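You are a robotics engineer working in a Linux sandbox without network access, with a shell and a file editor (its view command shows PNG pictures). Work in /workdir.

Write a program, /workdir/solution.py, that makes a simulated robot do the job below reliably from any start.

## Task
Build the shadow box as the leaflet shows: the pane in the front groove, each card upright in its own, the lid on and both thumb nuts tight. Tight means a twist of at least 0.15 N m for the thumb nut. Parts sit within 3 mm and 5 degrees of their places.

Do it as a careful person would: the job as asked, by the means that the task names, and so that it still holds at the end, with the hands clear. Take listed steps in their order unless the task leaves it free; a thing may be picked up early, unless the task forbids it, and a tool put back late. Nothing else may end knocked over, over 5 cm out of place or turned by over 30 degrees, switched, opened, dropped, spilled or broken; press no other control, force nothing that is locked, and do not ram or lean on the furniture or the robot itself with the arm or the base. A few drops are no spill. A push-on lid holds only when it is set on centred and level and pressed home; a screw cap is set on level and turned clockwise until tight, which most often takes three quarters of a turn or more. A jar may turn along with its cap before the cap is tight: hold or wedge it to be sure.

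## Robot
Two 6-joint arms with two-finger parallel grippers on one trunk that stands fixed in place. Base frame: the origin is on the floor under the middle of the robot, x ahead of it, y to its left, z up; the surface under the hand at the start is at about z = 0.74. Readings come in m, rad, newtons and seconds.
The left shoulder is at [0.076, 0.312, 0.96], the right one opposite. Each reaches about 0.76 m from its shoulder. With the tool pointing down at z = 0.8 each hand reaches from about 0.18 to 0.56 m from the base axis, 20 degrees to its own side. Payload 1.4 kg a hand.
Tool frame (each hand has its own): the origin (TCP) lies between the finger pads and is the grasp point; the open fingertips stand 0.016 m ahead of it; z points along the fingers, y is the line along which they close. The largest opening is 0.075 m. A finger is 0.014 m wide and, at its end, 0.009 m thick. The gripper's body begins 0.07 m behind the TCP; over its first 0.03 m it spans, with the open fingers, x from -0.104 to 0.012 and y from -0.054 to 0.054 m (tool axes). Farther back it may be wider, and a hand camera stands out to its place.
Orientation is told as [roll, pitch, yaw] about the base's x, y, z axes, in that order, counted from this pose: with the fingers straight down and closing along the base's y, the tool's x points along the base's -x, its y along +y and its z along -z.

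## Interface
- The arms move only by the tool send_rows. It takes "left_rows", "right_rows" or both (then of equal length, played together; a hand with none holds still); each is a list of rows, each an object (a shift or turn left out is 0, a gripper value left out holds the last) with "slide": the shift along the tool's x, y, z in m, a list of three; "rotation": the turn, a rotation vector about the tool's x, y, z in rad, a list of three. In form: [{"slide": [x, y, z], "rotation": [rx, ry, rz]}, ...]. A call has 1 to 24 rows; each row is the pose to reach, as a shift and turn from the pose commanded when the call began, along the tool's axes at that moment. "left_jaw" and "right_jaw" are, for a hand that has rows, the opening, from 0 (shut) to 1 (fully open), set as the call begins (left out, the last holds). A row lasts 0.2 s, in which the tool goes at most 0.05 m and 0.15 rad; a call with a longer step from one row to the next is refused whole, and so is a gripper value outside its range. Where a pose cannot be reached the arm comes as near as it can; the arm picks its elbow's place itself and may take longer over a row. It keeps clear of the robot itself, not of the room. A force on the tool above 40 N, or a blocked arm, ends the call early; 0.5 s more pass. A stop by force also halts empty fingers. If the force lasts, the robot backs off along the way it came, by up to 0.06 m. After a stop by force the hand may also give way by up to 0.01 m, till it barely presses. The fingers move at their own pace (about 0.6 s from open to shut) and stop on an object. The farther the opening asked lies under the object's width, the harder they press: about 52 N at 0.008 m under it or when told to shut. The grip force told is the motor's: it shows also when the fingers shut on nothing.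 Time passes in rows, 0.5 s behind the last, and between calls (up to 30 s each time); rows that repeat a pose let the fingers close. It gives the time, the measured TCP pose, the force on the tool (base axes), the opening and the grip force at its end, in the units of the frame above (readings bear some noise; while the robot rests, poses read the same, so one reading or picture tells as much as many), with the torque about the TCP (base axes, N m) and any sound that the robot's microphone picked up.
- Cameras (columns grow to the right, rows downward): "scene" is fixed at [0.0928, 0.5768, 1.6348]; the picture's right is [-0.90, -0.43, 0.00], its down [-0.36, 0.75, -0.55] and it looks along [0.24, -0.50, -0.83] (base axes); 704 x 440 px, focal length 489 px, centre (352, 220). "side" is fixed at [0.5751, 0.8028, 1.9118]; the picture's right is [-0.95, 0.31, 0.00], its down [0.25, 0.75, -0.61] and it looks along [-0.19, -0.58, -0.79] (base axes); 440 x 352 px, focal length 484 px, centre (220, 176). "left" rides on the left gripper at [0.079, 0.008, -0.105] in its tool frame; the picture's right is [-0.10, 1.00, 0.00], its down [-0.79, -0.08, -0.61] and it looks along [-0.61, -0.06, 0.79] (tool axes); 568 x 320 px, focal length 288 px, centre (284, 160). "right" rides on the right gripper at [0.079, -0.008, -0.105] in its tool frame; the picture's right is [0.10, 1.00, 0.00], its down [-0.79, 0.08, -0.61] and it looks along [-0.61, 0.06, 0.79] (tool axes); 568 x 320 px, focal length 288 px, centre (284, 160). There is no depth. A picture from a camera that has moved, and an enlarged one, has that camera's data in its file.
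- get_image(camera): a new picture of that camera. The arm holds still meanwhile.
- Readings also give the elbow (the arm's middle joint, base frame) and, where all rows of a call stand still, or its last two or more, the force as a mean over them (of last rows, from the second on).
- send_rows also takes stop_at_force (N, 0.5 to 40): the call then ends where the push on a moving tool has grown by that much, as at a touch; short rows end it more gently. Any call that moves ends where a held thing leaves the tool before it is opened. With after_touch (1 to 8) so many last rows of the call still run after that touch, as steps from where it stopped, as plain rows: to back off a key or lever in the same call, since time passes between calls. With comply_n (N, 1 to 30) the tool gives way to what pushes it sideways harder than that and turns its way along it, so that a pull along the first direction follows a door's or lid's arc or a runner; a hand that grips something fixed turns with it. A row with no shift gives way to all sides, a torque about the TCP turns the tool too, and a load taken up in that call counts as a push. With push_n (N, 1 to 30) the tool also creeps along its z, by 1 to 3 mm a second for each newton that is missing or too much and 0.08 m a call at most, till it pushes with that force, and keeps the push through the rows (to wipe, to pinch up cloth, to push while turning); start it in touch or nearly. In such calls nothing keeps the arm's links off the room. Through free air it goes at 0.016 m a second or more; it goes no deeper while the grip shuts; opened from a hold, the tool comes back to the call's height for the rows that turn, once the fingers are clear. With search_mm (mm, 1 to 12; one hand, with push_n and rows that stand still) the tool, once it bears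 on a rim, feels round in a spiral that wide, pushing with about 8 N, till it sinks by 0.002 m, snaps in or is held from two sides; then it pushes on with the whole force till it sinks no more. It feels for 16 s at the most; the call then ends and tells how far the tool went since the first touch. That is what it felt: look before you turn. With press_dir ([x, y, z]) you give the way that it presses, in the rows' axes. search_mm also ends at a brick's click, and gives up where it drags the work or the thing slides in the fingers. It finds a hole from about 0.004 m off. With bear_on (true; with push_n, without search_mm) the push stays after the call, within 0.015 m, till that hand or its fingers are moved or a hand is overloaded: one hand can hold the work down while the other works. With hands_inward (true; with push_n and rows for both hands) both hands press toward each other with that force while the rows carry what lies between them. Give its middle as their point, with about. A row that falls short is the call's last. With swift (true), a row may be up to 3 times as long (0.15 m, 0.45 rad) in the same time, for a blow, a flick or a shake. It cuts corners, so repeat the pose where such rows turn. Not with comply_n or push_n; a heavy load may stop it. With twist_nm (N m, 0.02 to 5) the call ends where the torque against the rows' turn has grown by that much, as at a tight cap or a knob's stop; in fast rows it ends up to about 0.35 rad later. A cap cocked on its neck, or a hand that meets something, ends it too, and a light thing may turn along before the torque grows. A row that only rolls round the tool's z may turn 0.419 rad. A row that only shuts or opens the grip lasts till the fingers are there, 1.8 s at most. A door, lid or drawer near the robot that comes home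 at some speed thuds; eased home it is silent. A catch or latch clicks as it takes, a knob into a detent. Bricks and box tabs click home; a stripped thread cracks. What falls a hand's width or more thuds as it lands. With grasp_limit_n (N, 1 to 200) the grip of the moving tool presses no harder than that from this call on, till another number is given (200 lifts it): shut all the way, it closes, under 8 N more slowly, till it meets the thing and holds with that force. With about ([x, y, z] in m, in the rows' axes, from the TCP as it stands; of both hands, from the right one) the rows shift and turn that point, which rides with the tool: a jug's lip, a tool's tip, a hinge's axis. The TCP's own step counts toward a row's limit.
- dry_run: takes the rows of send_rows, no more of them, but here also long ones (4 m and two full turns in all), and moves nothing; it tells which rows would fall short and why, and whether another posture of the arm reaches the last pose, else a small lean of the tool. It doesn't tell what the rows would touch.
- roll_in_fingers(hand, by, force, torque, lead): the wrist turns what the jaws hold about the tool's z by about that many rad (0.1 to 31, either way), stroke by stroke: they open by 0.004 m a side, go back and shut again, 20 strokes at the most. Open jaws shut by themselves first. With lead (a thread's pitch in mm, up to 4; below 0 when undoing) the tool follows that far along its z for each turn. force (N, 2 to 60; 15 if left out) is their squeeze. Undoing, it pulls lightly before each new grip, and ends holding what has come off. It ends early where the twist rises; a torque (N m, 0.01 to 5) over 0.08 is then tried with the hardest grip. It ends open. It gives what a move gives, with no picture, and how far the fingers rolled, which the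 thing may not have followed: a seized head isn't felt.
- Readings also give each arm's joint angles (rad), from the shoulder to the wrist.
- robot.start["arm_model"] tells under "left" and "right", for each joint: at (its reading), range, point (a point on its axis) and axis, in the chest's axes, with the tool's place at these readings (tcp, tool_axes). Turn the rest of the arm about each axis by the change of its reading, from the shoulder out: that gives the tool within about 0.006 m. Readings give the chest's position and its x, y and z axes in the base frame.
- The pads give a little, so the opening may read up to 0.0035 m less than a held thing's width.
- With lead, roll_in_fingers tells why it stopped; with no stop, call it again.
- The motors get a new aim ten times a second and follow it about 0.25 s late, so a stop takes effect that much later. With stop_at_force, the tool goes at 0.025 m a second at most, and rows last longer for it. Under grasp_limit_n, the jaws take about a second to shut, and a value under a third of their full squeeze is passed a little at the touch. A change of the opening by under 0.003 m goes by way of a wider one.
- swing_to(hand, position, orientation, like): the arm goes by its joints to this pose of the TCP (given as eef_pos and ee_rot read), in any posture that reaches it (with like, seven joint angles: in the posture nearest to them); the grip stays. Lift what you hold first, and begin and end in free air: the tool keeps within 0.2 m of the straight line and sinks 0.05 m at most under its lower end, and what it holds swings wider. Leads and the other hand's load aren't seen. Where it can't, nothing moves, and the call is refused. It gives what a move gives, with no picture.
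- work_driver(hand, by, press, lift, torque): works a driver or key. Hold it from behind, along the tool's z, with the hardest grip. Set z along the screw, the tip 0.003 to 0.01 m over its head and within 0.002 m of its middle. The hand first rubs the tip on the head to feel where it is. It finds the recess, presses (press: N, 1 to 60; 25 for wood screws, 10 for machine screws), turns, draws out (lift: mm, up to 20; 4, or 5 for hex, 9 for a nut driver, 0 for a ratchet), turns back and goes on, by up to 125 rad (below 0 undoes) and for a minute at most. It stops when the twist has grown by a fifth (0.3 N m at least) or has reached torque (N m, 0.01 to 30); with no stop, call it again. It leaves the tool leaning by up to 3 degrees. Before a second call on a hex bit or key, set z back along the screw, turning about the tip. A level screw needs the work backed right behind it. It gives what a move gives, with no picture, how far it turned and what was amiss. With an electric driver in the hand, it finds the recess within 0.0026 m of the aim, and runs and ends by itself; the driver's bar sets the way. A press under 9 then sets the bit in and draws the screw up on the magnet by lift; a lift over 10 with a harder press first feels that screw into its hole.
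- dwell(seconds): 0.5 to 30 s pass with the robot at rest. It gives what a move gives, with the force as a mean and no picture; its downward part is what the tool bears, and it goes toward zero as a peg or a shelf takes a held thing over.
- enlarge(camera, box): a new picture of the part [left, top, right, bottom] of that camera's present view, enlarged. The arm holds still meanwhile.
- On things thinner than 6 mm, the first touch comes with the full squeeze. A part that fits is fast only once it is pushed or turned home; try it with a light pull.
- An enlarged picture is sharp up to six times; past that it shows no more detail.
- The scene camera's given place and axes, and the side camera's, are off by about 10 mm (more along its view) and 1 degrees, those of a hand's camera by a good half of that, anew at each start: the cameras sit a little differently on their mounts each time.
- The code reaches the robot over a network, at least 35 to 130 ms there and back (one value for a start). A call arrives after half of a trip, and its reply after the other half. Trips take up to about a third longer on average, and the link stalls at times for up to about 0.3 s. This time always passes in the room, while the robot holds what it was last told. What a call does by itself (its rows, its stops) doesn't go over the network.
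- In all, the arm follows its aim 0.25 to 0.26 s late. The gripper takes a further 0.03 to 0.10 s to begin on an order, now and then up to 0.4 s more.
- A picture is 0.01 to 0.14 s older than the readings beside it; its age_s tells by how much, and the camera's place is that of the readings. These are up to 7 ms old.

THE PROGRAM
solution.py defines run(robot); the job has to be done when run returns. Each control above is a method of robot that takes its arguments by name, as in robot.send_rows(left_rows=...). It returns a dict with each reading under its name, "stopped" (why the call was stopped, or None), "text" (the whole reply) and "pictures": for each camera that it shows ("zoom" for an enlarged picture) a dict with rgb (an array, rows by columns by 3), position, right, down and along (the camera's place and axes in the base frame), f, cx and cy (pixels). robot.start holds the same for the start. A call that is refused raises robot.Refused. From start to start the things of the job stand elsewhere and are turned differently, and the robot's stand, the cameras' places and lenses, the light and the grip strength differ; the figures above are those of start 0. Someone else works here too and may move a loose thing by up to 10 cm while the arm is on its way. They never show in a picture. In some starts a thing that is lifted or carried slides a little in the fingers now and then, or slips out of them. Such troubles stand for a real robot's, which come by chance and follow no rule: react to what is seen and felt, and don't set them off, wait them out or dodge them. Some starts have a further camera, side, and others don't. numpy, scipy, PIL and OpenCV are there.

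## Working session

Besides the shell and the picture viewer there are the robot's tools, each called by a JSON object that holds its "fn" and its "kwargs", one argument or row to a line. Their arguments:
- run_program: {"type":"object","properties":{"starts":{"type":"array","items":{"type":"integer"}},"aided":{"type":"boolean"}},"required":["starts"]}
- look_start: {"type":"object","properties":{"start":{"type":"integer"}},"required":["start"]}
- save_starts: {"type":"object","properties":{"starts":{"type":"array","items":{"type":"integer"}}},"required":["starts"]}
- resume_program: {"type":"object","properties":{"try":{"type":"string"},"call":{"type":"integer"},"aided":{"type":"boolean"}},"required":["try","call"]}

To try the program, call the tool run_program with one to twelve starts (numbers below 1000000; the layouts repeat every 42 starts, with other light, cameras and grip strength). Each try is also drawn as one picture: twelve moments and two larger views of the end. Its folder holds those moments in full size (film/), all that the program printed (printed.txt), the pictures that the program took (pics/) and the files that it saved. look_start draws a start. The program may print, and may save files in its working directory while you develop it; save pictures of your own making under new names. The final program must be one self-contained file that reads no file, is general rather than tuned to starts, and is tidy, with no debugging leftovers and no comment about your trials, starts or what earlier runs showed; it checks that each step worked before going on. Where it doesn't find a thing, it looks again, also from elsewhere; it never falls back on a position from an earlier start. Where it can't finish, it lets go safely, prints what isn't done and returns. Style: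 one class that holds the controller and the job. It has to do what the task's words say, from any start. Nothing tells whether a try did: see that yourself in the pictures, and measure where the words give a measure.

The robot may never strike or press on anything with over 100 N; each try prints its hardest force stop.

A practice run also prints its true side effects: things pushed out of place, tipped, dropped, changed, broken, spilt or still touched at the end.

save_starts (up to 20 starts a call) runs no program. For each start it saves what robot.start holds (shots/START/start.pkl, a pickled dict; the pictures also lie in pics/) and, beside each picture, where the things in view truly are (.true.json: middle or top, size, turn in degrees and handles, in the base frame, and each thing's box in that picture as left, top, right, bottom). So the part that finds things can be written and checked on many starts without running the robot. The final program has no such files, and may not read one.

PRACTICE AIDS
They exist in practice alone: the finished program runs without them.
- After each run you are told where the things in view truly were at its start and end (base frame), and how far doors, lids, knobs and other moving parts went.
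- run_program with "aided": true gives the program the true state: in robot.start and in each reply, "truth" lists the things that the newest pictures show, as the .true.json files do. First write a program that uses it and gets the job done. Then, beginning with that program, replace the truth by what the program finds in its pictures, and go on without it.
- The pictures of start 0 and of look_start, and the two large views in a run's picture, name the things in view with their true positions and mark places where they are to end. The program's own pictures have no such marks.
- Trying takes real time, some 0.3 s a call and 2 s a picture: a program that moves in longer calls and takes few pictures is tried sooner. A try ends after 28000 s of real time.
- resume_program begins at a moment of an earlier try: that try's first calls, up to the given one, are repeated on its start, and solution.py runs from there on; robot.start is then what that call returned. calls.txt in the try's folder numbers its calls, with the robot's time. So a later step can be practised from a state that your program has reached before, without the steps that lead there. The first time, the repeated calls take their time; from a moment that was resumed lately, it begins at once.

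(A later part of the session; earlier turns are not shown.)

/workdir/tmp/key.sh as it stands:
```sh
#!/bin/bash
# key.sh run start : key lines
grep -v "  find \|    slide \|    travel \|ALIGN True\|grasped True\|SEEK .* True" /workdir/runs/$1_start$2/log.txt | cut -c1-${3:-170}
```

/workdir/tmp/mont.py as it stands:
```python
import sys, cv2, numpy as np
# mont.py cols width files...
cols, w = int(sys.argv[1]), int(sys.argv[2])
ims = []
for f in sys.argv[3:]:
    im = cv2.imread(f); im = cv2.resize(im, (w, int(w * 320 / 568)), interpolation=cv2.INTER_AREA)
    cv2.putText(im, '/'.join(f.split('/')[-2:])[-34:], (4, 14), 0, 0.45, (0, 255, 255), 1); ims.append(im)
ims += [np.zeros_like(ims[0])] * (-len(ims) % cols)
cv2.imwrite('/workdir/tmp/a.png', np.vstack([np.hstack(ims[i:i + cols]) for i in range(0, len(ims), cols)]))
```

```bash
cd /workdir; cat tmp/debug.py; cat tmp/main.py tmp/r1.py; cat tmp/off.py; cat tmp/nb.py; cat tmp/key.sh; ls runs; ls runs/025*; ls runs/025*/* | head -30
```

```text
# ================= development harness =================
import pickle, time, traceback, os
np.set_printoptions(precision=4, suppress=True, linewidth=170)
TRUE = {'box': 'box frame', 'pane': 'front pane', 'lid': 'frame lid', 'leaflet': 'shadow box leaflet', 'holder': 'card holder', 'nut': 'thumb nut'}
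def fmt(a, k=1, d=1): return '[' + ' '.join(f'{x * k:.{d}f}' for x in np.ravel(a)) + ']'
def fstep(a, b):
    s = step_between(a, b); return fmt(s[:3], 1e3) + fmt(s[3:], 1 / DEG)
class Tap:
    def __init__(s, robot):
        s.r, s.start, s.Refused, s.n, s.truth, s.t, s.calls = robot, robot.start, robot.Refused, 0, [], 0, []
    def __getattr__(s, name):
        def call(**kw):
            r = getattr(s.r, name)(**kw); s.n += 1; s.t = r.get('t', s.t)
            if r.get('pictures'): s.truth = r.get('truth', [])
            s.calls.append((s.n, name, {k: (len(v) if k.endswith('rows') else v) for k, v in kw.items()}, {k: v for k, v in r.items() if k != 'pictures'}))
            if r.get('stopped') or name not in ('send_rows', 'get_image', 'enlarge') or any(w in r['text'] for w in ('out of reach', 'sound', 'heard')) or 'search_mm' in kw:
                log('  !', name, '|', ' '.join(l for l in r['text'].split('\n') if not l.startswith(('left_', 'right_', 't:', 'chest', 'truth')) and 'joints allow' not in l)[:330])
            return r
        return call
LOG = []
def log(*a):
    LOG.append(f'{TAP.n:3d} {TAP.t:5.0f}s ' + ' '.join(str(x) for x in a))
class Debug(ShadowBoxBuilder):
    shots = 0
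    def true_of(self, name):
        key = TRUE.get(name.split()[-1], name + ' card'); shape = self.things[name].shape
        mid = apply(self.pose(name), (shape.low + shape.high) / 2)
        c = [t for t in TAP.truth if t['name'] == key]
        if not c: return ''
        t = min(c, key=lambda t: np.linalg.norm(mid - t['centre']))
        return f"err {fmt(mid - t['centre'] + ([0, 0, .0095] if name == 'box' else np.zeros(3)), 1e3)} {wrap(yaw_of(self.pose(name)) / DEG - t['yaw'], 180):.1f} tilt {t.get('tilt')}"
    def look(self, hand, around=None):
        v = super().look(hand, around); v.n = TAP.n
        return v
    def find(self, name, views, guesses, *a, **kw):
        t = time.process_time(); f = super().find(name, views, guesses, *a, **kw)
        if len(views) <= 2 and not self.unseen[2:3] or len(views) > 2:
            log('  find', name, [v.n for v in views] if len(views) < 4 else len(views), f'share {f.share:.2f} n {f.count:.0f}', fstep(self.pose(name), f.pose) if name in self.things or name in SIDE else '', f'{time.process_time() - t:.1f}s')
            parts = kw.get('parts') or self.parts(name)
            for v in views if len(views) <= 2 else (): self.draw(v, [(s, f.pose @ o) for s, o in parts], name)
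        return f
    def draw(self, v, items, tag):
        im = cv2.resize(np.clip(v.image, 0, 255).astype(np.uint8)[:, :, ::-1], None, fx=1.5, fy=1.5, interpolation=cv2.INTER_CUBIC)
        for shape, pose in items:
            e = visible_edges(v, shape, pose, v.blockers + items, False, 900)
            for p, o in zip(e.pixels, e.border): cv2.circle(im, tuple(int(round(x * 16)) for x in ((p + .5) * 1.5 - .5)), 12, (0, 255, 0) if o else (255, 0, 255), -1, cv2.LINE_AA, 4)
        cv2.imwrite(f'f{v.n:03d}_{tag.replace(" ", "")}.jpg', im)
    def calibrate_joints(self, views, radius):
        r = super().calibrate_joints(views, radius); log('cal', len(r), 'of', len(views), *[fmt(self.offsets[h], 1 / DEG) for h in SIDE]); return r
    def slide(self, hand, goal, *a, **kw):
        t0 = self.tool(hand); r = super().slide(hand, goal, *a, **kw)
        if VERBOSE: log('    slide', hand[0], fmt(goal[:3, 3] - t0[:3, 3], 1e3), 'left', fstep(self.tool(hand), goal), 'F', fmt(self.now[hand + '_ft_force']), f'w {self.opening(hand) * 1e3:.1f}')
        return r
    def travel(self, hand, goal, *a, **kw):
        r = super().travel(hand, goal, *a, **kw)
        if len(self.unseen) < 3: log('    travel' if r else 'TRAVEL FAILED', hand[0], fmt(goal[:3, 3], 1, 3), 'left', fmt(goal[:3, 3] - self.tool(hand)[:3, 3], 1e3), f'room {self.reach(hand, goal)[1]:.2f} free {self.space(hand)(self.joints(hand)) * 1e3:.0f} w {self.opening(hand) * 1e3:.1f}')
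        return r
    def grasp(self, hand, name, grip):
        log('GRASP', name, hand, fmt(grip[:3, 3], 1e3, 0), f'tilt {np.degrees(np.arcsin(grip[2, 0])):.0f}'); r = super().grasp(hand, name, grip); log('  grasped', r, f'w {self.opening(hand) * 1e3:.1f}'); return r
    def shove(self, name, plan):
        log('SHOVE', name, fstep(level(self.pose(name)), plan[2])); super().shove(name, plan); log('  shoved, off', fstep(plan[2], self.pose(name)), self.true_of(name))
    def align(self, hand, name):
        r = super().align(hand, name); k = KINDS[name]
        seat = min(k.seats, key=lambda s: sum(gap(self.pose('box') @ s, self.pose(name)) * np.array([1, .05])))
        tb = [t for t in TAP.truth if t['name'] == 'box frame']; tn = [t for t in TAP.truth if t['name'] == TRUE.get(name.split()[-1], name + ' card')]; tr = ''
        if tb and tn:
            tn = min(tn, key=lambda t: np.linalg.norm(t['centre'] - self.pose(name)[:3, 3])); B = standing(*tb[0]['centre'][:2], tb[0]['yaw'] * DEG) @ seat
            sh = self.things[name].shape; mid = (sh.low + sh.high) / 2
            tr = 'mid believed ' + fmt(apply(inverse(self.pose('box') @ seat) @ self.pose(name), mid) - mid, 1e3) + ' true ' + fmt(apply(inverse(B), tn['centre']) - mid, 1e3) + f" tilt {tn['tilt']}"
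        log('  ALIGN', r, fstep(self.pose('box') @ seat, self.pose(name)), tr); return r
    def inspect(self, hand, name, seat, heights):
        r = super().inspect(hand, name, seat, heights); log('  INSPECT', name, r and fmt([r.aside, r.low, r.high], 1e3), self.truth_in_box(name, seat)); return r
    def truth_in_box(self, name, seat):
        tb = [t for t in TAP.truth if t['name'] == 'box frame']; tn = [t for t in TAP.truth if t['name'] == TRUE.get(name.split()[-1], name + ' card')]
        if not (tb and tn): return ''
        tn = min(tn, key=lambda t: np.linalg.norm(t['centre'] - self.pose(name)[:3, 3])); B = standing(*tb[0]['centre'][:2], tb[0]['yaw'] * DEG) @ seat
        sh = self.things[name].shape; mid = (sh.low + sh.high) / 2
        return 'true ' + fmt(apply(inverse(B), tn['centre']) - mid, 1e3) + f" yaw {tn['yaw']} tilt {tn['tilt']} box {tb[0]['centre'][:2]} {tb[0]['yaw']}"
    def roll(self, hand, seat, end, *a, **kw):
        r = super().roll(hand, seat, end, *a, **kw)
        if kw: log(f'  roll {r[0]:.2f} {r[1]} w {self.opening(hand) * 1e3:.1f} F', fmt(self.now[hand + '_ft_force']), 'T', fmt(self.now[hand + '_wrist_torque'], 1, 2))
        return r
    def tighten(self, hand, seat, start):
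        name = STEPS[len(self.done)]; t = self.truth_in_box(name, seat); t0 = self.tool(hand); r = super().tighten(hand, seat, start); log('  TIGHTEN', r, fstep(t0, self.tool(hand)), t); return r
    def regrip(self, hand, name, seat, angle):
        super().regrip(hand, name, seat, angle); log('  regrip', fstep(self.round_stud(seat, angle), self.tool(hand)), f'w {self.opening(hand) * 1e3:.1f}', self.truth_in_box(name, seat)); self.save('g'); LOG.pop()
    def stroke_range(self, hand, seat):
        r = super().stroke_range(hand, seat); log('  RANGE', hand, fmt(r, 1, 2)); return r
    def hunt(self, name): log('HUNT', name); super().hunt(name)
    def seek(self, name, views):
        r = super().seek(name, views); log('  SEEK', name, r); return r
    def fetch(self, name): self.save('before ' + name); return super().fetch(name)
    def play(self, hand, *a, **kw):
        held = self.family(hand)
        try: return super().play(hand, *a, **kw)
        except Slipped:
            log('SLIPPED', held); self.save('slipped'); TAP.get_image(camera='scene'); log([t for t in TAP.truth if held[0].split()[-1] in t['name']]); raise
    def save(self, tag):
        d = {k: v for k, v in vars(self).items() if k not in ('robot', 'things', 'now', 'replay', 'room')}
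        d['things'] = {n: ([k for k, s in SHAPES.items() if s is t.shape][0], t.on, t.offset) for n, t in self.things.items()}
        STATES[TAP.n] = pickle.loads(pickle.dumps(d)); log('== ', tag, f'real {time.time() - T0:.0f}s cpu {time.process_time():.0f}s')
    def restore(self, d):
        d = dict(d); d.pop('room', None); self.things = {n: SimpleNamespace(shape=SHAPES[k], on=on, offset=o) for n, (k, on, o) in d.pop('things').items()}; vars(self).update(d)
    def survey(self):
        if self.things: return
        super().survey(); TAP.get_image(camera='scene')
        for n in self.things:
            if self.things[n].on is None: log(n, fmt(self.pose(n)[:3, 3], 1, 3), f'{yaw_of(self.pose(n)) / DEG:.0f}', self.true_of(n), self.family(n)[1:])
        log('wall', self.unseen[0][2][1]); self.save('survey')
STATES = {}; VERBOSE = True; RESUME = None
def run(robot):
    global TAP, T0
    TAP = Tap(robot); T0 = time.time()
    if RESUME:
        folder, call = RESUME; TAP.start = pickle.load(open(f'/workdir/runs/{folder}/start.pkl', 'rb'))
        states, calls = pickle.load(open(f'/workdir/runs/{folder}/dump.pkl', 'rb'))[:2]
        TAP.calls = [c for c in calls if c[0] <= call]; TAP.n = call; STATES.update({k: v for k, v in states.items() if k <= call})
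    pickle.dump(dict(TAP.start), open('start.pkl', 'wb'))
    try:
        b = Debug(TAP)
        if RESUME: b.restore(states[max(k for k in states if k <= call)]); b.now = [c[3] for c in TAP.calls if 'left_joint angles' in c[3]][-1]
        main(b)
    except Exception:
        log(traceback.format_exc()); print(traceback.format_exc()[-600:])
    log(f'end real {time.time() - T0:.0f}s cpu {time.process_time():.0f}s')
    open('log.txt', 'w').write('\n'.join(LOG) + '\n'); pickle.dump((STATES, TAP.calls), open('dump.pkl', 'wb'))
def main(b):
    b.build(); log('DONE', b.done)
RESUME = ('019_start11', 398)
def main(b):
    b.build(); log('DONE', b.done)
"""offline: rebuild builder + views from a run folder"""
import sys, glob, json, pickle, os, time
import numpy as np, cv2
from PIL import Image
src = ''.join(open(f).read() for f in sorted(glob.glob('/workdir/src/*.py'))) + open('/workdir/tmp/debug.py').read()
open('/workdir/tmp/_built.py', 'w').write(src)
exec(compile(src, '/workdir/tmp/_built.py', 'exec'))
def loadpic(path):
    d = json.load(open(path[:-4] + '.json')); d['rgb'] = np.array(Image.open(path).convert('RGB')); return d
class Replay:
    Refused = Exception
    def __init__(s, run):
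        s.run = run
        s.states, s.calls = pickle.load(open(run + '/dump.pkl', 'rb'))[:2]
        n = int(run.split('start')[-1])
        pics = sorted(glob.glob(run + '/pics/*.png'))
        s.pics = [p for p in pics if not os.path.basename(p).startswith('000_')]
        if os.path.exists(run + '/start.pkl'): s.start = pickle.load(open(run + '/start.pkl', 'rb'))
        else: s.start = pickle.load(open(f'/workdir/shots/{n}/start.pkl', 'rb'))
        s.shots = [c for c in s.calls if c[1] in ('get_image', 'enlarge')]
        s.pic_of = {c[0]: p for c, p in zip(s.shots[::-1], s.pics[::-1])}
        s.at = None
    def get_image(s, **kw):
        c = s.at; return {**c[3], 'pictures': {'x': loadpic(s.pic_of[c[0]])}}
    enlarge = get_image
def builder(run):
    global TAP, T0
    r = Replay(run); TAP = Tap(r); T0 = time.time(); b = Debug(TAP); b.replay = r
    return b
def view_at(b, n):
    r = b.replay; c = [c for c in r.shots if c[0] == n][0]; r.at = c; b.now = ([r.start] + [x[3] for x in r.calls if x[0] < n and 'left_joint angles' in x[3]])[-1]; TAP.n = n - 1
    return b.look(c[2]['camera'])
def all_views(b, upto=10 ** 9):
    return [view_at(b, c[0]) for c in b.replay.shots if c[2]['camera'] in SIDE and c[0] <= upto]
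def overlay(v, items, k=1.5):
    im = cv2.resize(np.clip(v.image, 0, 255).astype(np.uint8)[:, :, ::-1], None, fx=k, fy=k, interpolation=cv2.INTER_CUBIC)
    for shape, pose in items:
        e = visible_edges(v, shape, pose, v.arms + items, False, 900)
        for p, o in zip(e.pixels, e.border): cv2.circle(im, tuple(int(round(x * 16)) for x in ((p + .5) * k - .5)), 12, (0, 255, 0) if o else (255, 0, 255), -1, cv2.LINE_AA, 4)
    return im
def sheet(ims, cols, path='/workdir/tmp/a.png'):
    h, w = ims[0].shape[:2]; ims = [cv2.resize(i, (w, h)) for i in ims]
    ims = ims + [np.zeros_like(ims[0])] * (-len(ims) % cols)
    cv2.imwrite(path, np.vstack([np.hstack(ims[i:i + cols]) for i in range(0, len(ims), cols)]))
def flush():
    print('\n'.join(LOG)); LOG.clear()
def calibrated(s, run=None):
    b = builder(run or f'/workdir/runs/009_start{s}'); views = all_views(b)[:12]
    b.restore(pickle.load(open(f'/workdir/tmp/cal{s}.pkl', 'rb'))); b.aim_views(views)
    TAP.truth = [t for c in b.replay.shots for t in c[3].get('truth', [])]
    return b, views
"""nut benchmark: replays every (far, near) pair taken while a nut is held"""
exec(open('/workdir/tmp/off.py').read())
import re
RUNS = sys.argv[1:] or ['022_start11', '023_start46', '023_start47', '023_start49', '023_start51', '023_start54', '023_start55', '024_start84', '024_start88', '024_start94', '024_start98']
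class Pair(Replay):
    def get_image(s, **kw):
        c = s.queue.pop(0); assert c[2]['camera'] == kw['camera']; return {**c[3], 'pictures': {'x': loadpic(s.pic_of[c[0]])}}
    enlarge = get_image
def cases(run):
    global TAP, T0
    r = Pair('/workdir/runs/' + run); TAP = Tap(r); T0 = time.time(); b = Debug(TAP); b.draw = lambda *a: None; b.replay = r
    lines = open(r.run + '/log.txt').read().split('\n'); name = None; hand = 'left'
    for l in lines:
        m = re.match(r' *(\d+) +\d+s ==  before (\w+ nut)', l)
        if m:
            name = m[2]; b.restore(pickle.loads(pickle.dumps(r.states[int(m[1])]))); b.watched = None
            for k in list(b.things):
                t = b.things[k]; t.offset = step_pose(step_between(SAME, t.offset))
            b.put('box', level(b.pose('box')))
        m = re.match(r' *(\d+) +\d+s GRASP \w+ nut (\w+)', l)
        if m: hand, fresh = m[2], True
        if name and '  travel ' + OTHER[hand][0] in l: b.watched = None
        m = re.match(r' *(\d+) +\d+s +ALIGN', l)
        if m and name:
            n = int(m[1]); r.queue = [c for c in r.shots if c[0] in (n - 1, n)]
            if len(r.queue) < 2: continue
            b.now = [x[3] for x in r.calls if x[0] < n and 'left_joint angles' in x[3]][-1]; TAP.n = n - 2
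            if fresh:
                tips = apply(b.tool(hand), [0, 0, FINGERTIP]); b.put(name, shift(*tips) @ shift(z=-3.5 * MM), hand); fresh = False
            yield b, hand, name, n
if sys.argv[0].endswith('nb.py'):
    errs = []
    for run in RUNS:
        for b, hand, name, n in cases(run):
            LOG.clear(); b.align(hand, name); l = LOG[-1]
            sh = ' '.join(re.search(r'share (\S+) n (\d+)', x).expand(r'\1/\2') for x in LOG if f'find {hand}' in x)
            v = [np.array(x.split(), float) for x in re.findall(r'\[([^\]]*)\]', l)]
            if len(v) < 4: print(run, n, l); continue
< truncated lines 223-2451 >
...230_box.jpg
f230_right.jpg
f231_box.jpg
f231_right.jpg
f233_box.jpg
f233_right.jpg
f234_box.jpg
f234_right.jpg
f236_box.jpg
f236_right.jpg
f237_box.jpg
f237_right.jpg
f241_box.jpg
f241_fir.jpg
f242_box.jpg
f242_fir.jpg
f245_villageholder.jpg
f253_box.jpg
f253_left.jpg
f254_box.jpg
f254_left.jpg
f259_box.jpg
f259_left.jpg
f260_box.jpg
f260_left.jpg
f262_box.jpg
f262_left.jpg
f263_box.jpg
f263_left.jpg
f265_box.jpg
f265_left.jpg
f266_box.jpg
f266_left.jpg
f270_box.jpg
f270_snow.jpg
f271_box.jpg
f271_snow.jpg
f274_paneholder.jpg
f282_box.jpg
f282_right.jpg
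f283_box.jpg
f283_right.jpg
f287_box.jpg
f287_right.jpg
f288_box.jpg
f288_right.jpg
f290_box.jpg
f291_box.jpg
f291_right.jpg
f293_box.jpg
f294_box.jpg
f294_right.jpg
f298_box.jpg
f298_pane.jpg
f299_box.jpg
f299_pane.jpg
f302_lid.jpg
f310_box.jpg
f310_left.jpg
f311_box.jpg
f311_left.jpg
f315_box.jpg
f315_left.jpg
f316_box.jpg
f316_left.jpg
f318_left.jpg
f322_box.jpg
f322_lid.jpg
f323_box.jpg
f323_lid.jpg
f326_firstnut.jpg
f334_box.jpg
f334_right.jpg
f335_box.jpg
f335_right.jpg
f340_box.jpg
f340_right.jpg
f341_box.jpg
f341_right.jpg
f345_box.jpg
f345_right.jpg
f346_box.jpg
f346_right.jpg
f348_box.jpg
f348_right.jpg
f349_box.jpg
f349_right.jpg
f351_box.jpg
f351_right.jpg
f352_box.jpg
f352_right.jpg
f357_box.jpg
f366_box.jpg
f372_box.jpg
f378_box.jpg
f386_box.jpg
f391_box.jpg
f398_box.jpg
f404_box.jpg
f413_box.jpg
f420_box.jpg
f426_box.jpg
f434_box.jpg
f439_box.jpg
f447_box.jpg
f454_box.jpg
f463_box.jpg
f470_box.jpg
f481_box.jpg
f481_firstnut.jpg
f482_box.jpg
f482_firstnut.jpg
f485_secondnut.jpg
f495_box.jpg
f495_left.jpg
f496_box.jpg
f496_left.jpg
f502_box.jpg
f502_left.jpg
f503_box.jpg
f503_left.jpg
f505_box.jpg
f505_left.jpg
f506_box.jpg
f506_left.jpg
f511_box.jpg
f517_box.jpg
f522_box.jpg
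f528_box.jpg
f534_box.jpg
f540_box.jpg
f545_box.jpg
f550_box.jpg
f555_box.jpg
f560_box.jpg
f565_box.jpg
f570_box.jpg
f576_box.jpg
f581_box.jpg
f588_box.jpg
f593_box.jpg
f600_box.jpg
f606_box.jpg
f615_box.jpg
f615_secondnut.jpg
f616_box.jpg
f616_secondnut.jpg
film.png
log.txt
printed.txt
solution.py
start.pkl

runs/025_start143:
calls.txt
dump.pkl
f048_box.jpg
f061_box.jpg
f064_villageholder.jpg
f073_box.jpg
f073_left.jpg
f074_box.jpg
f074_left.jpg
f076_box.jpg
f076_left.jpg
f077_box.jpg
f077_left.jpg
f079_box.jpg
f079_left.jpg
f080_box.jpg
f080_left.jpg
f082_box.jpg
f082_left.jpg
f083_box.jpg
f083_left.jpg
f087_backing.jpg
f087_box.jpg
f088_backing.jpg
f088_box.jpg
f091_paneholder.jpg
f100_box.jpg
f100_right.jpg
f101_box.jpg
f101_right.jpg
f105_box.jpg
f105_right.jpg
f106_box.jpg
f106_right.jpg
f108_box.jpg
f108_right.jpg
f109_box.jpg
f109_right.jpg
f111_box.jpg
f111_right.jpg
f112_box.jpg
f112_right.jpg
f116_box.jpg
f116_sky.jpg
f117_box.jpg
f117_sky.jpg
f120_villageholder.jpg
f128_box.jpg
f128_left.jpg
f129_box.jpg
f129_left.jpg
f133_box.jpg
f133_left.jpg
f134_box.jpg
f134_left.jpg
f136_box.jpg
f136_left.jpg
f137_box.jpg
f137_left.jpg
f139_box.jpg
f139_left.jpg
f140_box.jpg
f140_left.jpg
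f144_box.jpg
f144_mountain.jpg
f145_box.jpg
f145_mountain.jpg
f147_paneholder.jpg
f156_box.jpg
f156_right.jpg
f157_box.jpg
f157_right.jpg
f162_box.jpg
f162_right.jpg
f163_box.jpg
f163_right.jpg
f165_box.jpg
f165_right.jpg
f166_box.jpg
f166_right.jpg
f168_box.jpg
f168_right.jpg
f169_box.jpg
f169_right.jpg
f173_box.jpg
f173_hill.jpg
f174_box.jpg
f174_hill.jpg
f177_villageholder.jpg
f186_box.jpg
f186_left.jpg
f187_box.jpg
f187_left.jpg
f193_box.jpg
f193_left.jpg
f194_box.jpg
f194_left.jpg
f196_box.jpg
f196_left.jpg
f197_box.jpg
f197_left.jpg
f199_box.jpg
f199_left.jpg
f200_box.jpg
f200_left.jpg
f204_box.jpg
f204_village.jpg
f205_box.jpg
f205_village.jpg
f208_paneholder.jpg
f216_box.jpg
f216_right.jpg
f217_box.jpg
f217_right.jpg
f220_box.jpg
f220_right.jpg
f221_box.jpg
f221_right.jpg
f223_box.jpg
f223_right.jpg
f224_box.jpg
f224_right.jpg
f226_box.jpg
f226_right.jpg
f227_box.jpg
f227_right.jpg
f231_box.jpg
f231_fir.jpg
f232_box.jpg
f232_fir.jpg
f235_villageholder.jpg
f244_box.jpg
f244_left.jpg
f245_box.jpg
f245_left.jpg
f250_box.jpg
f250_left.jpg
f251_box.jpg
f251_left.jpg
f253_box.jpg
f253_left.jpg
f254_box.jpg
f254_left.jpg
f256_box.jpg
f256_left.jpg
f257_box.jpg
f257_left.jpg
f261_box.jpg
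f261_snow.jpg
f262_box.jpg
f262_snow.jpg
f265_paneholder.jpg
f273_box.jpg
f273_right.jpg
f274_box.jpg
f274_right.jpg
f278_box.jpg
f278_right.jpg
f279_box.jpg
f279_right.jpg
f281_box.jpg
f281_right.jpg
f282_box.jpg
f282_right.jpg
f284_box.jpg
f284_right.jpg
f285_box.jpg
f285_right.jpg
f289_box.jpg
f289_pane.jpg
f290_box.jpg
f290_pane.jpg
f292_lid.jpg
f301_box.jpg
f301_left.jpg
f302_box.jpg
f302_left.jpg
f304_box.jpg
f304_left.jpg
f305_box.jpg
f305_left.jpg
f307_box.jpg
f307_left.jpg
f308_box.jpg
f308_left.jpg
f311_box.jpg
f311_left.jpg
f312_box.jpg
f312_left.jpg
f314_left.jpg
f318_box.jpg
f318_lid.jpg
f319_box.jpg
f319_lid.jpg
f322_firstnut.jpg
f330_box.jpg
f330_right.jpg
f331_box.jpg
f331_right.jpg
f337_box.jpg
f337_right.jpg
f338_box.jpg
f338_right.jpg
f340_box.jpg
f340_right.jpg
f341_box.jpg
f341_right.jpg
f343_box.jpg
f343_right.jpg
f344_box.jpg
f344_right.jpg
f349_box.jpg
f358_box.jpg
f364_box.jpg
f370_box.jpg
f376_box.jpg
f383_box.jpg
f389_box.jpg
f396_box.jpg
f402_box.jpg
f409_box.jpg
f415_box.jpg
f421_box.jpg
f428_box.jpg
f434_box.jpg
f440_box.jpg
f449_box.jpg
f455_box.jpg
f466_box.jpg
f466_firstnut.jpg
f467_box.jpg
f467_firstnut.jpg
f469_secondnut.jpg
f478_box.jpg
f478_right.jpg
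f479_box.jpg
f479_right.jpg
f481_box.jpg
f481_right.jpg
f482_box.jpg
f482_right.jpg
f486_box.jpg
f486_right.jpg
f487_box.jpg
f487_right.jpg
f491_box.jpg
f491_right.jpg
f492_box.jpg
f492_right.jpg
f494_box.jpg
f494_right.jpg
f495_box.jpg
f495_right.jpg
f500_box.jpg
f506_box.jpg
f511_box.jpg
f517_box.jpg
f522_box.jpg
f529_box.jpg
f534_box.jpg
f540_box.jpg
f545_box.jpg
f552_box.jpg
f557_box.jpg
f562_box.jpg
f569_box.jpg
f574_box.jpg
f580_box.jpg
f586_box.jpg
f591_box.jpg
f598_box.jpg
f598_secondnut.jpg
f599_box.jpg
f599_secondnut.jpg
film.png
log.txt
printed.txt
solution.py
start.pkl

runs/025_start144:
calls.txt
dump.pkl
f049_box.jpg
f063_box.jpg
f065_villageholder.jpg
f074_box.jpg
f074_left.jpg
f075_box.jpg
f075_left.jpg
f080_box.jpg
f080_left.jpg
f081_box.jpg
f081_left.jpg
f083_box.jpg
f083_left.jpg
f084_box.jpg
f084_left.jpg
f086_box.jpg
f086_left.jpg
f087_box.jpg
f087_left.jpg
f091_backing.jpg
f091_box.jpg
f092_backing.jpg
f092_box.jpg
f095_paneholder.jpg
f103_box.jpg
f103_right.jpg
f104_box.jpg
f104_right.jpg
f108_box.jpg
f108_right.jpg
f109_box.jpg
f109_right.jpg
f111_box.jpg
f111_right.jpg
f112_box.jpg
f112_right.jpg
f114_box.jpg
f114_right.jpg
f115_box.jpg
f115_right.jpg
f119_box.jpg
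f119_sky.jpg
f120_box.jpg
f120_sky.jpg
f123_villageholder.jpg
f131_box.jpg
f131_right.jpg
f132_box.jpg
f132_right.jpg
f134_box.jpg
f134_right.jpg
f135_box.jpg
f135_right.jpg
f137_box.jpg
f137_right.jpg
f138_box.jpg
f138_right.jpg
f140_box.jpg
f140_right.jpg
f141_box.jpg
f141_right.jpg
f145_box.jpg
f145_mountain.jpg
f146_box.jpg
f146_mountain.jpg
f148_paneholder.jpg
f157_box.jpg
f157_right.jpg
f158_box.jpg
f158_right.jpg
f162_box.jpg
f162_right.jpg
f163_box.jpg
f163_right.jpg
f165_box.jpg
f165_right.jpg
f166_box.jpg
f166_right.jpg
f168_box.jpg
f168_right.jpg
f169_box.jpg
f169_right.jpg
f173_box.jpg
f173_hill.jpg
f174_box.jpg
f174_hill.jpg
f177_villageholder.jpg
f185_box.jpg
f185_right.jpg
f186_box.jpg
f186_right.jpg
f191_box.jpg
f191_right.jpg
f192_box.jpg
f192_right.jpg
f194_box.jpg
f194_right.jpg
f195_box.jpg
f195_right.jpg
f197_box.jpg
f197_right.jpg
f198_box.jpg
f198_right.jpg
f202_box.jpg
f202_village.jpg
f203_box.jpg
f203_village.jpg
f205_paneholder.jpg
f214_box.jpg
f214_right.jpg
f215_box.jpg
f215_right.jpg
f221_box.jpg
f221_right.jpg
f222_box.jpg
f222_right.jpg
f224_box.jpg
f224_right.jpg
f225_box.jpg
f225_right.jpg
f227_box.jpg
f227_right.jpg
f228_box.jpg
f228_right.jpg
f232_box.jpg
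f232_fir.jpg
f233_box.jpg
f233_fir.jpg
f236_villageholder.jpg
f244_box.jpg
f244_right.jpg
f245_box.jpg
f245_right.jpg
f249_box.jpg
f249_right.jpg
f250_box.jpg
f250_right.jpg
f252_box.jpg
f252_right.jpg
f253_box.jpg
f253_right.jpg
f255_box.jpg
f255_right.jpg
f256_box.jpg
f256_right.jpg
f260_box.jpg
f260_snow.jpg
f261_box.jpg
f261_snow.jpg
f263_paneholder.jpg
f271_box.jpg
f271_right.jpg
f272_box.jpg
f272_right.jpg
f275_box.jpg
f275_right.jpg
f276_box.jpg
f276_right.jpg
f278_box.jpg
f278_right.jpg
f279_box.jpg
f279_right.jpg
f281_box.jpg
f281_right.jpg
f282_box.jpg
f282_right.jpg
f286_box.jpg
f286_pane.jpg
f287_box.jpg
f287_pane.jpg
f289_lid.jpg
f299_box.jpg
f299_left.jpg
f300_box.jpg
f300_left.jpg
f306_box.jpg
f306_left.jpg
f307_box.jpg
f307_left.jpg
f312_box.jpg
f312_left.jpg
f313_box.jpg
f313_left.jpg
f315_left.jpg
f319_box.jpg
f319_lid.jpg
f320_box.jpg
f320_lid.jpg
f323_firstnut.jpg
f331_box.jpg
f331_right.jpg
f332_box.jpg
f332_right.jpg
f338_box.jpg
f338_right.jpg
f339_box.jpg
f339_right.jpg
f342_box.jpg
f342_right.jpg
f343_box.jpg
f343_right.jpg
f345_box.jpg
f345_right.jpg
f346_box.jpg
f346_right.jpg
f351_box.jpg
f357_box.jpg
f362_box.jpg
f367_box.jpg
f372_box.jpg
f377_box.jpg
f383_box.jpg
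f388_box.jpg
f393_box.jpg
f399_box.jpg
f404_box.jpg
f409_box.jpg
f414_box.jpg
f419_box.jpg
f424_box.jpg
f429_box.jpg
f434_box.jpg
f440_box.jpg
f448_box.jpg
f448_firstnut.jpg
f449_box.jpg
f449_firstnut.jpg
f451_secondnut.jpg
f461_box.jpg
f461_right.jpg
f462_box.jpg
f462_right.jpg
f464_box.jpg
f469_box.jpg
f469_right.jpg
f470_box.jpg
f470_right.jpg
f472_box.jpg
f476_box.jpg
f476_right.jpg
f477_box.jpg
f477_right.jpg
f479_box.jpg
f483_box.jpg
f483_right.jpg
f484_box.jpg
f484_right.jpg
f487_box.jpg
f487_right.jpg
f488_box.jpg
f488_right.jpg
f491_box.jpg
f491_right.jpg
f492_box.jpg
f492_right.jpg
f494_box.jpg
f494_right.jpg
f495_box.jpg
f495_right.jpg
f497_box.jpg
f497_right.jpg
f498_box.jpg
f498_right.jpg
f503_box.jpg
f509_box.jpg
f514_box.jpg
f520_box.jpg
f526_box.jpg
f531_box.jpg
f536_box.jpg
f541_box.jpg
f546_box.jpg
f552_box.jpg
f557_box.jpg
f562_box.jpg
f567_box.jpg
f573_box.jpg
f579_box.jpg
f584_box.jpg
f589_box.jpg
f599_box.jpg
f599_secondnut.jpg
f600_box.jpg
f600_secondnut.jpg
film.png
log.txt
printed.txt
solution.py
start.pkl

runs/025_start145:
calls.txt
dump.pkl
f047_villageholder.jpg
f060_villageholder.jpg
f062_paneholder.jpg
f073_paneholder.jpg
f075_villageholder.jpg
f085_box.jpg
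f085_left.jpg
f086_box.jpg
f086_left.jpg
f092_box.jpg
f092_left.jpg
f093_box.jpg
f093_left.jpg
f095_box.jpg
f095_left.jpg
f096_box.jpg
f096_left.jpg
f098_box.jpg
f098_left.jpg
f099_box.jpg
f099_left.jpg
f103_backing.jpg
f103_box.jpg
f104_backing.jpg
f104_box.jpg
f107_paneholder.jpg
f115_box.jpg
f115_right.jpg
f116_box.jpg
f116_right.jpg
f121_box.jpg
f121_right.jpg
f122_box.jpg
f122_right.jpg
f124_box.jpg
f124_right.jpg
f125_box.jpg
f125_right.jpg
f127_box.jpg
f127_right.jpg
f128_box.jpg
f128_right.jpg
f132_box.jpg
f132_sky.jpg
f133_box.jpg
f133_sky.jpg
f135_villageholder.jpg
f144_box.jpg
f144_left.jpg
f145_box.jpg
f145_left.jpg
f151_box.jpg
f151_left.jpg
f152_box.jpg
f152_left.jpg
f155_box.jpg
f155_left.jpg
f156_box.jpg
f156_left.jpg
f158_box.jpg
f158_left.jpg
f159_box.jpg
f159_left.jpg
f161_box.jpg
f161_left.jpg
f162_box.jpg
f162_left.jpg
f166_box.jpg
f166_mountain.jpg
f167_box.jpg
f167_mountain.jpg
f170_paneholder.jpg
f179_box.jpg
f179_right.jpg
f180_box.jpg
f180_right.jpg
f184_box.jpg
f184_right.jpg
f185_box.jpg
f185_right.jpg
f187_box.jpg
f187_right.jpg
f188_box.jpg
f188_right.jpg
f190_box.jpg
f190_right.jpg
f191_box.jpg
f191_right.jpg
f195_box.jpg
f195_hill.jpg
f196_box.jpg
f196_hill.jpg
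f199_villageholder.jpg
f208_box.jpg
f208_left.jpg
f209_box.jpg
f209_left.jpg
f215_box.jpg
f215_left.jpg
f216_box.jpg
f216_left.jpg
f218_box.jpg
f218_left.jpg
f219_box.jpg
f219_left.jpg
f221_box.jpg
f221_left.jpg
f222_box.jpg
f222_left.jpg
f226_box.jpg
f226_village.jpg
f227_box.jpg
f227_village.jpg
f230_paneholder.jpg
f238_box.jpg
f238_right.jpg
f239_box.jpg
f239_right.jpg
f241_box.jpg
f241_right.jpg
f242_box.jpg
f242_right.jpg
f244_box.jpg
f244_right.jpg
f245_box.jpg
f245_right.jpg
f247_box.jpg
f247_right.jpg
f248_box.jpg
f248_right.jpg
f252_box.jpg
f252_fir.jpg
f253_box.jpg
f253_fir.jpg
f256_villageholder.jpg
f265_box.jpg
f265_left.jpg
f266_box.jpg
f266_left.jpg
f270_box.jpg
f270_left.jpg
f271_box.jpg
f271_left.jpg
f273_box.jpg
f273_left.jpg
f274_box.jpg
f274_left.jpg
f276_box.jpg
f276_left.jpg
f277_box.jpg
f277_left.jpg
f279_box.jpg
f279_left.jpg
f280_box.jpg
f280_left.jpg
f284_box.jpg
f284_snow.jpg
f285_box.jpg
f285_snow.jpg
f288_paneholder.jpg
f296_box.jpg
f296_right.jpg
f297_box.jpg
f297_right.jpg
f299_box.jpg
f299_right.jpg
f300_box.jpg
f300_right.jpg
f305_box.jpg
f305_right.jpg
f306_box.jpg
f306_right.jpg
f308_box.jpg
f308_right.jpg
f309_box.jpg
f309_right.jpg
f311_box.jpg
f311_right.jpg
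f312_box.jpg
f312_right.jpg
f316_box.jpg
f316_pane.jpg
f317_box.jpg
f317_pane.jpg
f320_lid.jpg
f329_box.jpg
f329_left.jpg
f330_box.jpg
f330_left.jpg
f336_box.jpg
f336_left.jpg
f337_box.jpg
f337_left.jpg
f340_box.jpg
f340_left.jpg
f341_box.jpg
f341_left.jpg
f344_box.jpg
f344_left.jpg
f345_box.jpg
f345_left.jpg
f347_left.jpg
f351_box.jpg
f351_lid.jpg
f352_box.jpg
f352_lid.jpg
f355_firstnut.jpg
f363_box.jpg
f363_right.jpg
f364_box.jpg
f364_right.jpg
f369_box.jpg
f369_right.jpg
f370_box.jpg
f370_right.jpg
f372_box.jpg
f372_right.jpg
f373_box.jpg
f373_right.jpg
f378_box.jpg
f386_box.jpg
f391_box.jpg
f396_box.jpg
f401_box.jpg
f407_box.jpg
f413_box.jpg
f418_box.jpg
f424_box.jpg
f429_box.jpg
f434_box.jpg
f441_box.jpg
f446_box.jpg
f451_box.jpg
f456_box.jpg
f461_box.jpg
f466_box.jpg
f473_box.jpg
f473_firstnut.jpg
f474_box.jpg
f474_firstnut.jpg
f476_secondnut.jpg
f485_box.jpg
f485_right.jpg
f486_box.jpg
f486_right.jpg
f489_box.jpg
f489_right.jpg
f490_box.jpg
f490_right.jpg
f492_box.jpg
f492_right.jpg
f493_box.jpg
f493_right.jpg
f498_box.jpg
f504_box.jpg
f509_box.jpg
f515_box.jpg
f520_box.jpg
f525_box.jpg
f531_box.jpg
f536_box.jpg
f541_box.jpg
f546_box.jpg
f551_box.jpg
f556_box.jpg
f562_box.jpg
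f567_box.jpg
f572_box.jpg
f577_box.jpg
f583_box.jpg
f590_box.jpg
f590_secondnut.jpg
f591_box.jpg
f591_secondnut.jpg
film.png
log.txt
printed.txt
solution.py
start.pkl
runs/025_start126/calls.txt
runs/025_start126/dump.pkl
runs/025_start126/f048_box.jpg
runs/025_start126/f061_box.jpg
runs/025_start126/f064_villageholder.jpg
runs/025_start126/f073_box.jpg
runs/025_start126/f073_left.jpg
runs/025_start126/f074_box.jpg
runs/025_start126/f074_left.jpg
runs/025_start126/f079_box.jpg
runs/025_start126/f079_left.jpg
runs/025_start126/f080_box.jpg
runs/025_start126/f080_left.jpg
runs/025_start126/f082_box.jpg
runs/025_start126/f082_left.jpg
runs/025_start126/f083_box.jpg
runs/025_start126/f083_left.jpg
runs/025_start126/f085_box.jpg
runs/025_start126/f085_left.jpg
runs/025_start126/f086_box.jpg
runs/025_start126/f086_left.jpg
runs/025_start126/f090_backing.jpg
runs/025_start126/f090_box.jpg
runs/025_start126/f091_backing.jpg
runs/025_start126/f091_box.jpg
runs/025_start126/f094_paneholder.jpg
runs/025_start126/f102_box.jpg
runs/025_start126/f102_right.jpg
runs/025_start126/f103_box.jpg
runs/025_start126/f103_right.jpg
```

```bash
cd /workdir; cat tmp/ed.py; cat tmp/key.sh; ls runs/025_start130 | grep -v jpg; ls pics | head -5; df -h /workdir | tail -1; grep -n "before pane" -A70 runs/025_start130/log.txt | cut -c1-190 | head -90
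```

```text
def sub(p, a, b):
    p = '/workdir/' + p; s = open(p).read(); assert s.count(a) == 1, (p, a, s.count(a)); open(p, 'w').write(s.replace(a, b))
def between(p, a, b, new):
    p = '/workdir/' + p; s = open(p).read(); i = s.index(a); j = s.index(b, i); open(p, 'w').write(s[:i] + new + s[j:])
#!/bin/bash
# key.sh run start : key lines
grep -v "  find \|    slide \|    travel \|ALIGN True\|grasped True\|SEEK .* True" /workdir/runs/$1_start$2/log.txt | cut -c1-${3:-170}
calls.txt
dump.pkl
film.png
log.txt
printed.txt
solution.py
start.pkl
/dev/vda        252G  2.6G   79G   4% /
360:284   474s ==  before pane real 1384s cpu 180s
361-284   474s GRASP pane right [-11 0 98] tilt -42
362-285   480s     travel l [0.381 0.223 1.236] left [0.8 3.1 -0.4] room 0.54 free 100 w 74.6
363-286   484s     travel r [0.437 -0.286 0.897] left [0.2 1.5 -0.2] room 0.73 free 38 w 33.2
364-287   484s   find pane holder [287] share 0.83 n 29 [-0.9 -0.3 0.8][0.2 0.0 0.3] 0.1s
365-288   485s     slide r [-0.6 1.5 -30.6] left [0.6 0.2 -0.6][-0.1 0.1 -0.2] F [-0.7 0.1 1.5] w 33.2
366-289   487s     slide r [-0.1 0.9 -23.9] left [-0.2 0.9 0.4][-0.1 0.0 -0.1] F [-0.6 0.3 1.9] w 33.2
367-290   488s   grasped True w 2.0
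368-291   490s     slide r [0.0 0.0 130.0] left [-0.2 -1.8 -0.8][-0.0 -0.0 0.2] F [0.9 0.0 -1.5] w 2.0
369-292   496s     travel r [0.485 -0.030 0.990] left [-0.2 2.1 1.9] room 0.27 free 30 w 2.0
370-293   502s     travel l [0.299 -0.053 0.998] left [3.8 0.3 -0.6] room 0.23 free 46 w 74.6
371-296   502s   find box [295] share 0.67 n 735 [-1.5 -0.1 -1.1][-0.3 -0.3 0.4] 1.0s
372-296   502s   find box [296] share 0.41 n 170 [-0.6 0.3 0.3][-0.4 -0.7 0.7] 0.7s
373-296   502s   find right [296, 295] share 0.66 n 204 [1.6 -0.4 -3.1][-0.2 -0.4 0.0] 0.2s
374-296   502s   ALIGN True [-3.6 -1.9 133.2][0.5 0.9 -1.1] mid believed [-2.8 -2.3 133.2] true [-1.8 -2.0 133.0] tilt 2
375-297   507s     slide r [-2.7 2.2 -28.3] left [-0.8 -0.3 0.7][0.3 -0.6 -0.5] F [-2.0 -0.9 -2.2] w 2.0
376-298   508s     slide r [0.3 1.1 -0.0] left [-1.7 -0.7 -1.7][0.0 -0.4 -0.2] F [2.3 1.3 1.1] w 2.0
377-299   509s     slide r [0.7 0.1 2.4] left [-1.1 -0.3 -1.4][-0.1 -0.3 -0.1] F [0.4 0.3 -1.4] w 2.0
378-300   509s     slide r [0.3 -0.1 1.8] left [0.9 2.0 1.1][-0.1 0.1 0.2] F [-5.7 -1.1 -2.2] w 2.0
379-301   510s     slide r [-2.0 -0.0 -1.4] left [-0.4 -1.1 -1.7][0.4 -0.1 -0.0] F [4.8 1.9 -0.3] w 2.0
380-303   510s   find box [302] share 0.71 n 777 [-1.1 -1.6 -0.4][-0.3 0.6 0.1] 1.0s
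381-303   510s   find box [303] share 0.43 n 317 [0.6 -1.0 0.6][-0.1 -0.0 0.3] 0.6s
382-303   510s   find right [303, 302] share 0.65 n 206 [1.9 -0.2 -1.5][0.1 0.6 -0.0] 0.2s
383-303   510s   ALIGN True [-3.8 2.0 102.8][0.6 0.7 -0.2] mid believed [-3.2 1.4 102.8] true [2.3 3.0 102.0] tilt 1
384-304   514s     slide r [0.9 2.6 2.2] left [-1.6 0.3 -1.0][0.1 -0.2 -0.2] F [-2.4 -1.3 -1.9] w 2.0
385-305   515s     slide r [-0.3 0.5 1.8] left [-0.4 -0.2 -0.9][0.1 -0.1 -0.0] F [0.7 -0.5 -0.8] w 2.0
386-307   515s   find box [306] share 0.72 n 783 [-1.7 -0.4 -0.9][-0.0 0.6 -0.2] 1.0s
387-307   515s   find box [307] share 0.43 n 293 [-0.2 0.4 0.1][-0.1 -0.1 0.2] 0.7s
388-307   515s   find right [307, 306] share 0.69 n 220 [2.4 -0.1 -2.4][-0.2 0.1 -0.0] 0.2s
389-307   515s   ALIGN True [-3.3 -0.3 104.2][0.5 0.2 -0.0] mid believed [-3.1 -0.7 104.1] true [5.3 0.9 104.0] tilt 0
390-308   519s     slide r [-1.2 2.8 0.9] left [-0.4 0.0 0.3][0.2 0.1 -0.1] F [3.9 1.3 0.8] w 2.0
391-310   519s   find box [309] share 0.71 n 775 [-0.9 -0.1 -1.2][0.3 0.6 -0.4] 1.1s
392-310   519s   find box [310] share 0.44 n 290 [1.1 0.3 0.3][0.1 -0.1 0.0] 0.8s
393-310   519s   find right [310, 309] share 0.68 n 218 [1.5 0.1 -0.9][0.1 0.3 -0.1] 0.2s
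394-310   519s   ALIGN True [-3.2 0.1 104.4][0.2 0.1 0.1] mid believed [-3.1 -0.1 104.4] true [7.3 1.9 104.0] tilt 0
395-311   522s     slide r [-0.3 3.0 0.6] left [-0.7 -0.4 -0.1][0.3 -0.0 -0.2] F [-0.3 -1.2 -0.9] w 2.0
396-313   522s   find box [312] share 0.71 n 771 [-1.4 0.0 -2.4][0.4 0.6 -0.5] 1.0s
397-313   522s   find box [313] share 0.45 n 279 [0.4 0.3 -1.2][0.2 -0.1 0.0] 0.7s
398-313   522s   find right [313, 312] share 0.67 n 214 [2.0 0.1 -1.6][0.1 -0.1 -0.0] 0.2s
399-313   522s   ALIGN True [-3.2 0.7 105.4][0.3 -0.0 0.0] mid believed [-3.2 0.5 105.4] true [9.3 1.8 105.0] tilt 0
400-314   526s     slide r [0.1 3.2 -0.4] left [2.4 -0.4 0.9][-0.0 0.2 0.4] F [1.2 0.3 1.2] w 2.0
401-315   527s     slide r [0.4 -1.2 -2.3] left [0.6 0.2 0.2][-0.0 0.1 0.2] F [1.5 0.7 0.1] w 2.0
402-317   527s   find box [316] share 0.71 n 771 [-1.9 0.1 -1.2][0.4 0.6 -0.5] 1.1s
403-317   527s   find box [317] share 0.45 n 257 [-0.3 -0.5 -0.4][0.2 -0.1 -0.0] 0.7s
404-317   527s   find right [317, 316] share 0.62 n 196 [2.8 0.0 -2.5][-0.0 0.3 -0.1] 0.3s
405-317   527s   ALIGN True [-3.3 -0.2 106.0][-0.4 0.4 0.6] mid believed [-3.0 0.1 106.0] true [14.3 1.7 106.0] tilt 1
406-318   531s     slide r [0.4 2.7 -0.9] left [-0.6 0.1 1.0][0.1 -0.3 0.1] F [-2.8 -0.5 -0.8] w 2.0
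407-319   531s     slide r [-0.1 1.1 -0.3] left [-0.5 0.3 0.9][0.0 -0.3 0.2] F [-2.1 -0.7 -0.6] w 2.0
408-320   532s     slide r [-0.3 1.0 -0.4] left [0.2 -0.1 1.0][0.0 -0.2 0.1] F [0.1 -0.6 -0.1] w 2.0
409-321   533s     slide r [0.0 0.6 -0.8] left [-2.0 -0.5 -2.3][0.0 0.2 -0.4] F [3.6 0.3 0.0] w 2.0
410-322   534s     slide r [0.5 -0.1 3.0] left [-0.2 0.1 -1.1][-0.2 0.2 -0.1] F [-0.6 -0.9 -1.0] w 2.0
411-324   534s   find box [323] share 0.72 n 782 [-1.8 0.6 -0.7][0.4 0.7 -0.1] 0.9s
412-324   534s   find box [324] share 0.44 n 238 [0.2 -0.2 0.8][0.1 -0.1 0.2] 0.7s
413-324   534s   find right [324, 323] share 0.58 n 186 [2.6 0.0 -2.2][-0.1 0.4 0.1] 0.2s
414-324   534s   ALIGN True [-2.8 0.8 102.7][0.2 -0.2 -0.8] mid believed [-3.0 0.6 102.7] true [18.3 1.7 103.0] tilt 1
415-325   538s     slide r [0.1 3.2 2.3] left [1.1 -0.0 0.8][-0.2 0.3 -0.3] F [-5.3 -1.7 -1.8] w 2.0
416-326   538s     slide r [0.1 -0.2 -1.4] left [2.1 0.5 1.5][-0.3 0.4 -0.2] F [-3.6 -1.1 -0.5] w 2.0
417-327   539s     slide r [-0.5 -0.4 -2.5] left [0.1 -0.4 0.2][0.1 0.1 -0.1] F [-3.8 -1.3 -1.6] w 2.0
418-328   541s     slide r [0.0 0.0 16.9] left [1.0 1.5 0.0][-0.3 0.2 0.3] F [-4.7 -2.5 -2.8] w 2.0
419-329   541s   find box [329] share 0.56 n 614 [-1.7 1.1 -1.7][0.4 0.6 -0.6] 1.0s
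420-330   543s     travel r [0.482 -0.010 0.988] left [0.0 -0.3 -1.2] room 0.28 free 28 w 2.0
421-331   546s     travel l [0.278 0.010 0.978] left [-1.3 -2.2 0.8] room 0.47 free 81 w 74.6
422-334   547s   find box [333] share 0.61 n 642 [-0.7 1.1 -0.7][0.2 -0.0 0.0] 1.0s
423-334   547s   find box [334] share 0.59 n 87 [0.4 0.9 1.2][0.1 -0.7 0.0] 0.5s
424-334   547s   find right [334, 333] share 0.61 n 169 [-0.0 -0.3 -1.4][-0.1 -0.9 0.3] 0.2s
425-334   547s   ALIGN True [3.0 -0.8 134.8][-0.5 -0.4 -0.5] mid believed [2.6 -0.4 134.8] true [22.3 -0.4 134.0] tilt 1
426-335   552s     slide r [-0.2 -2.0 -29.9] left [0.2 -0.1 -0.1][0.2 -0.1 -0.2] F [-1.4 -0.4 0.1] w 2.0
427-337   552s   find box [336] share 0.63 n 669 [-1.7 0.0 -1.4][-0.2 0.9 -0.4] 1.0s
428-337   552s   find box [337] share 0.45 n 233 [-0.4 -1.1 -0.6][-0.0 0.0 0.0] 0.7s
429-337   552s   find right [337, 336] share 0.64 n 185 [2.5 0.3 -0.5][0.3 0.1 -0.0] 0.2s
430-337   552s   ALIGN True [-1.9 1.6 104.5][-0.2 0.2 -0.1] mid believed [-1.7 1.8 104.5] true [21.3 2.6 104.0] tilt 0
```

```bash
cd /workdir; python tmp/mont.py 2 850 runs/025_start130/f295_right.jpg runs/025_start130/f296_right.jpg runs/025_start130/f323_right.jpg runs/025_start130/f336_right.jpg
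```

```text
(no output)
```

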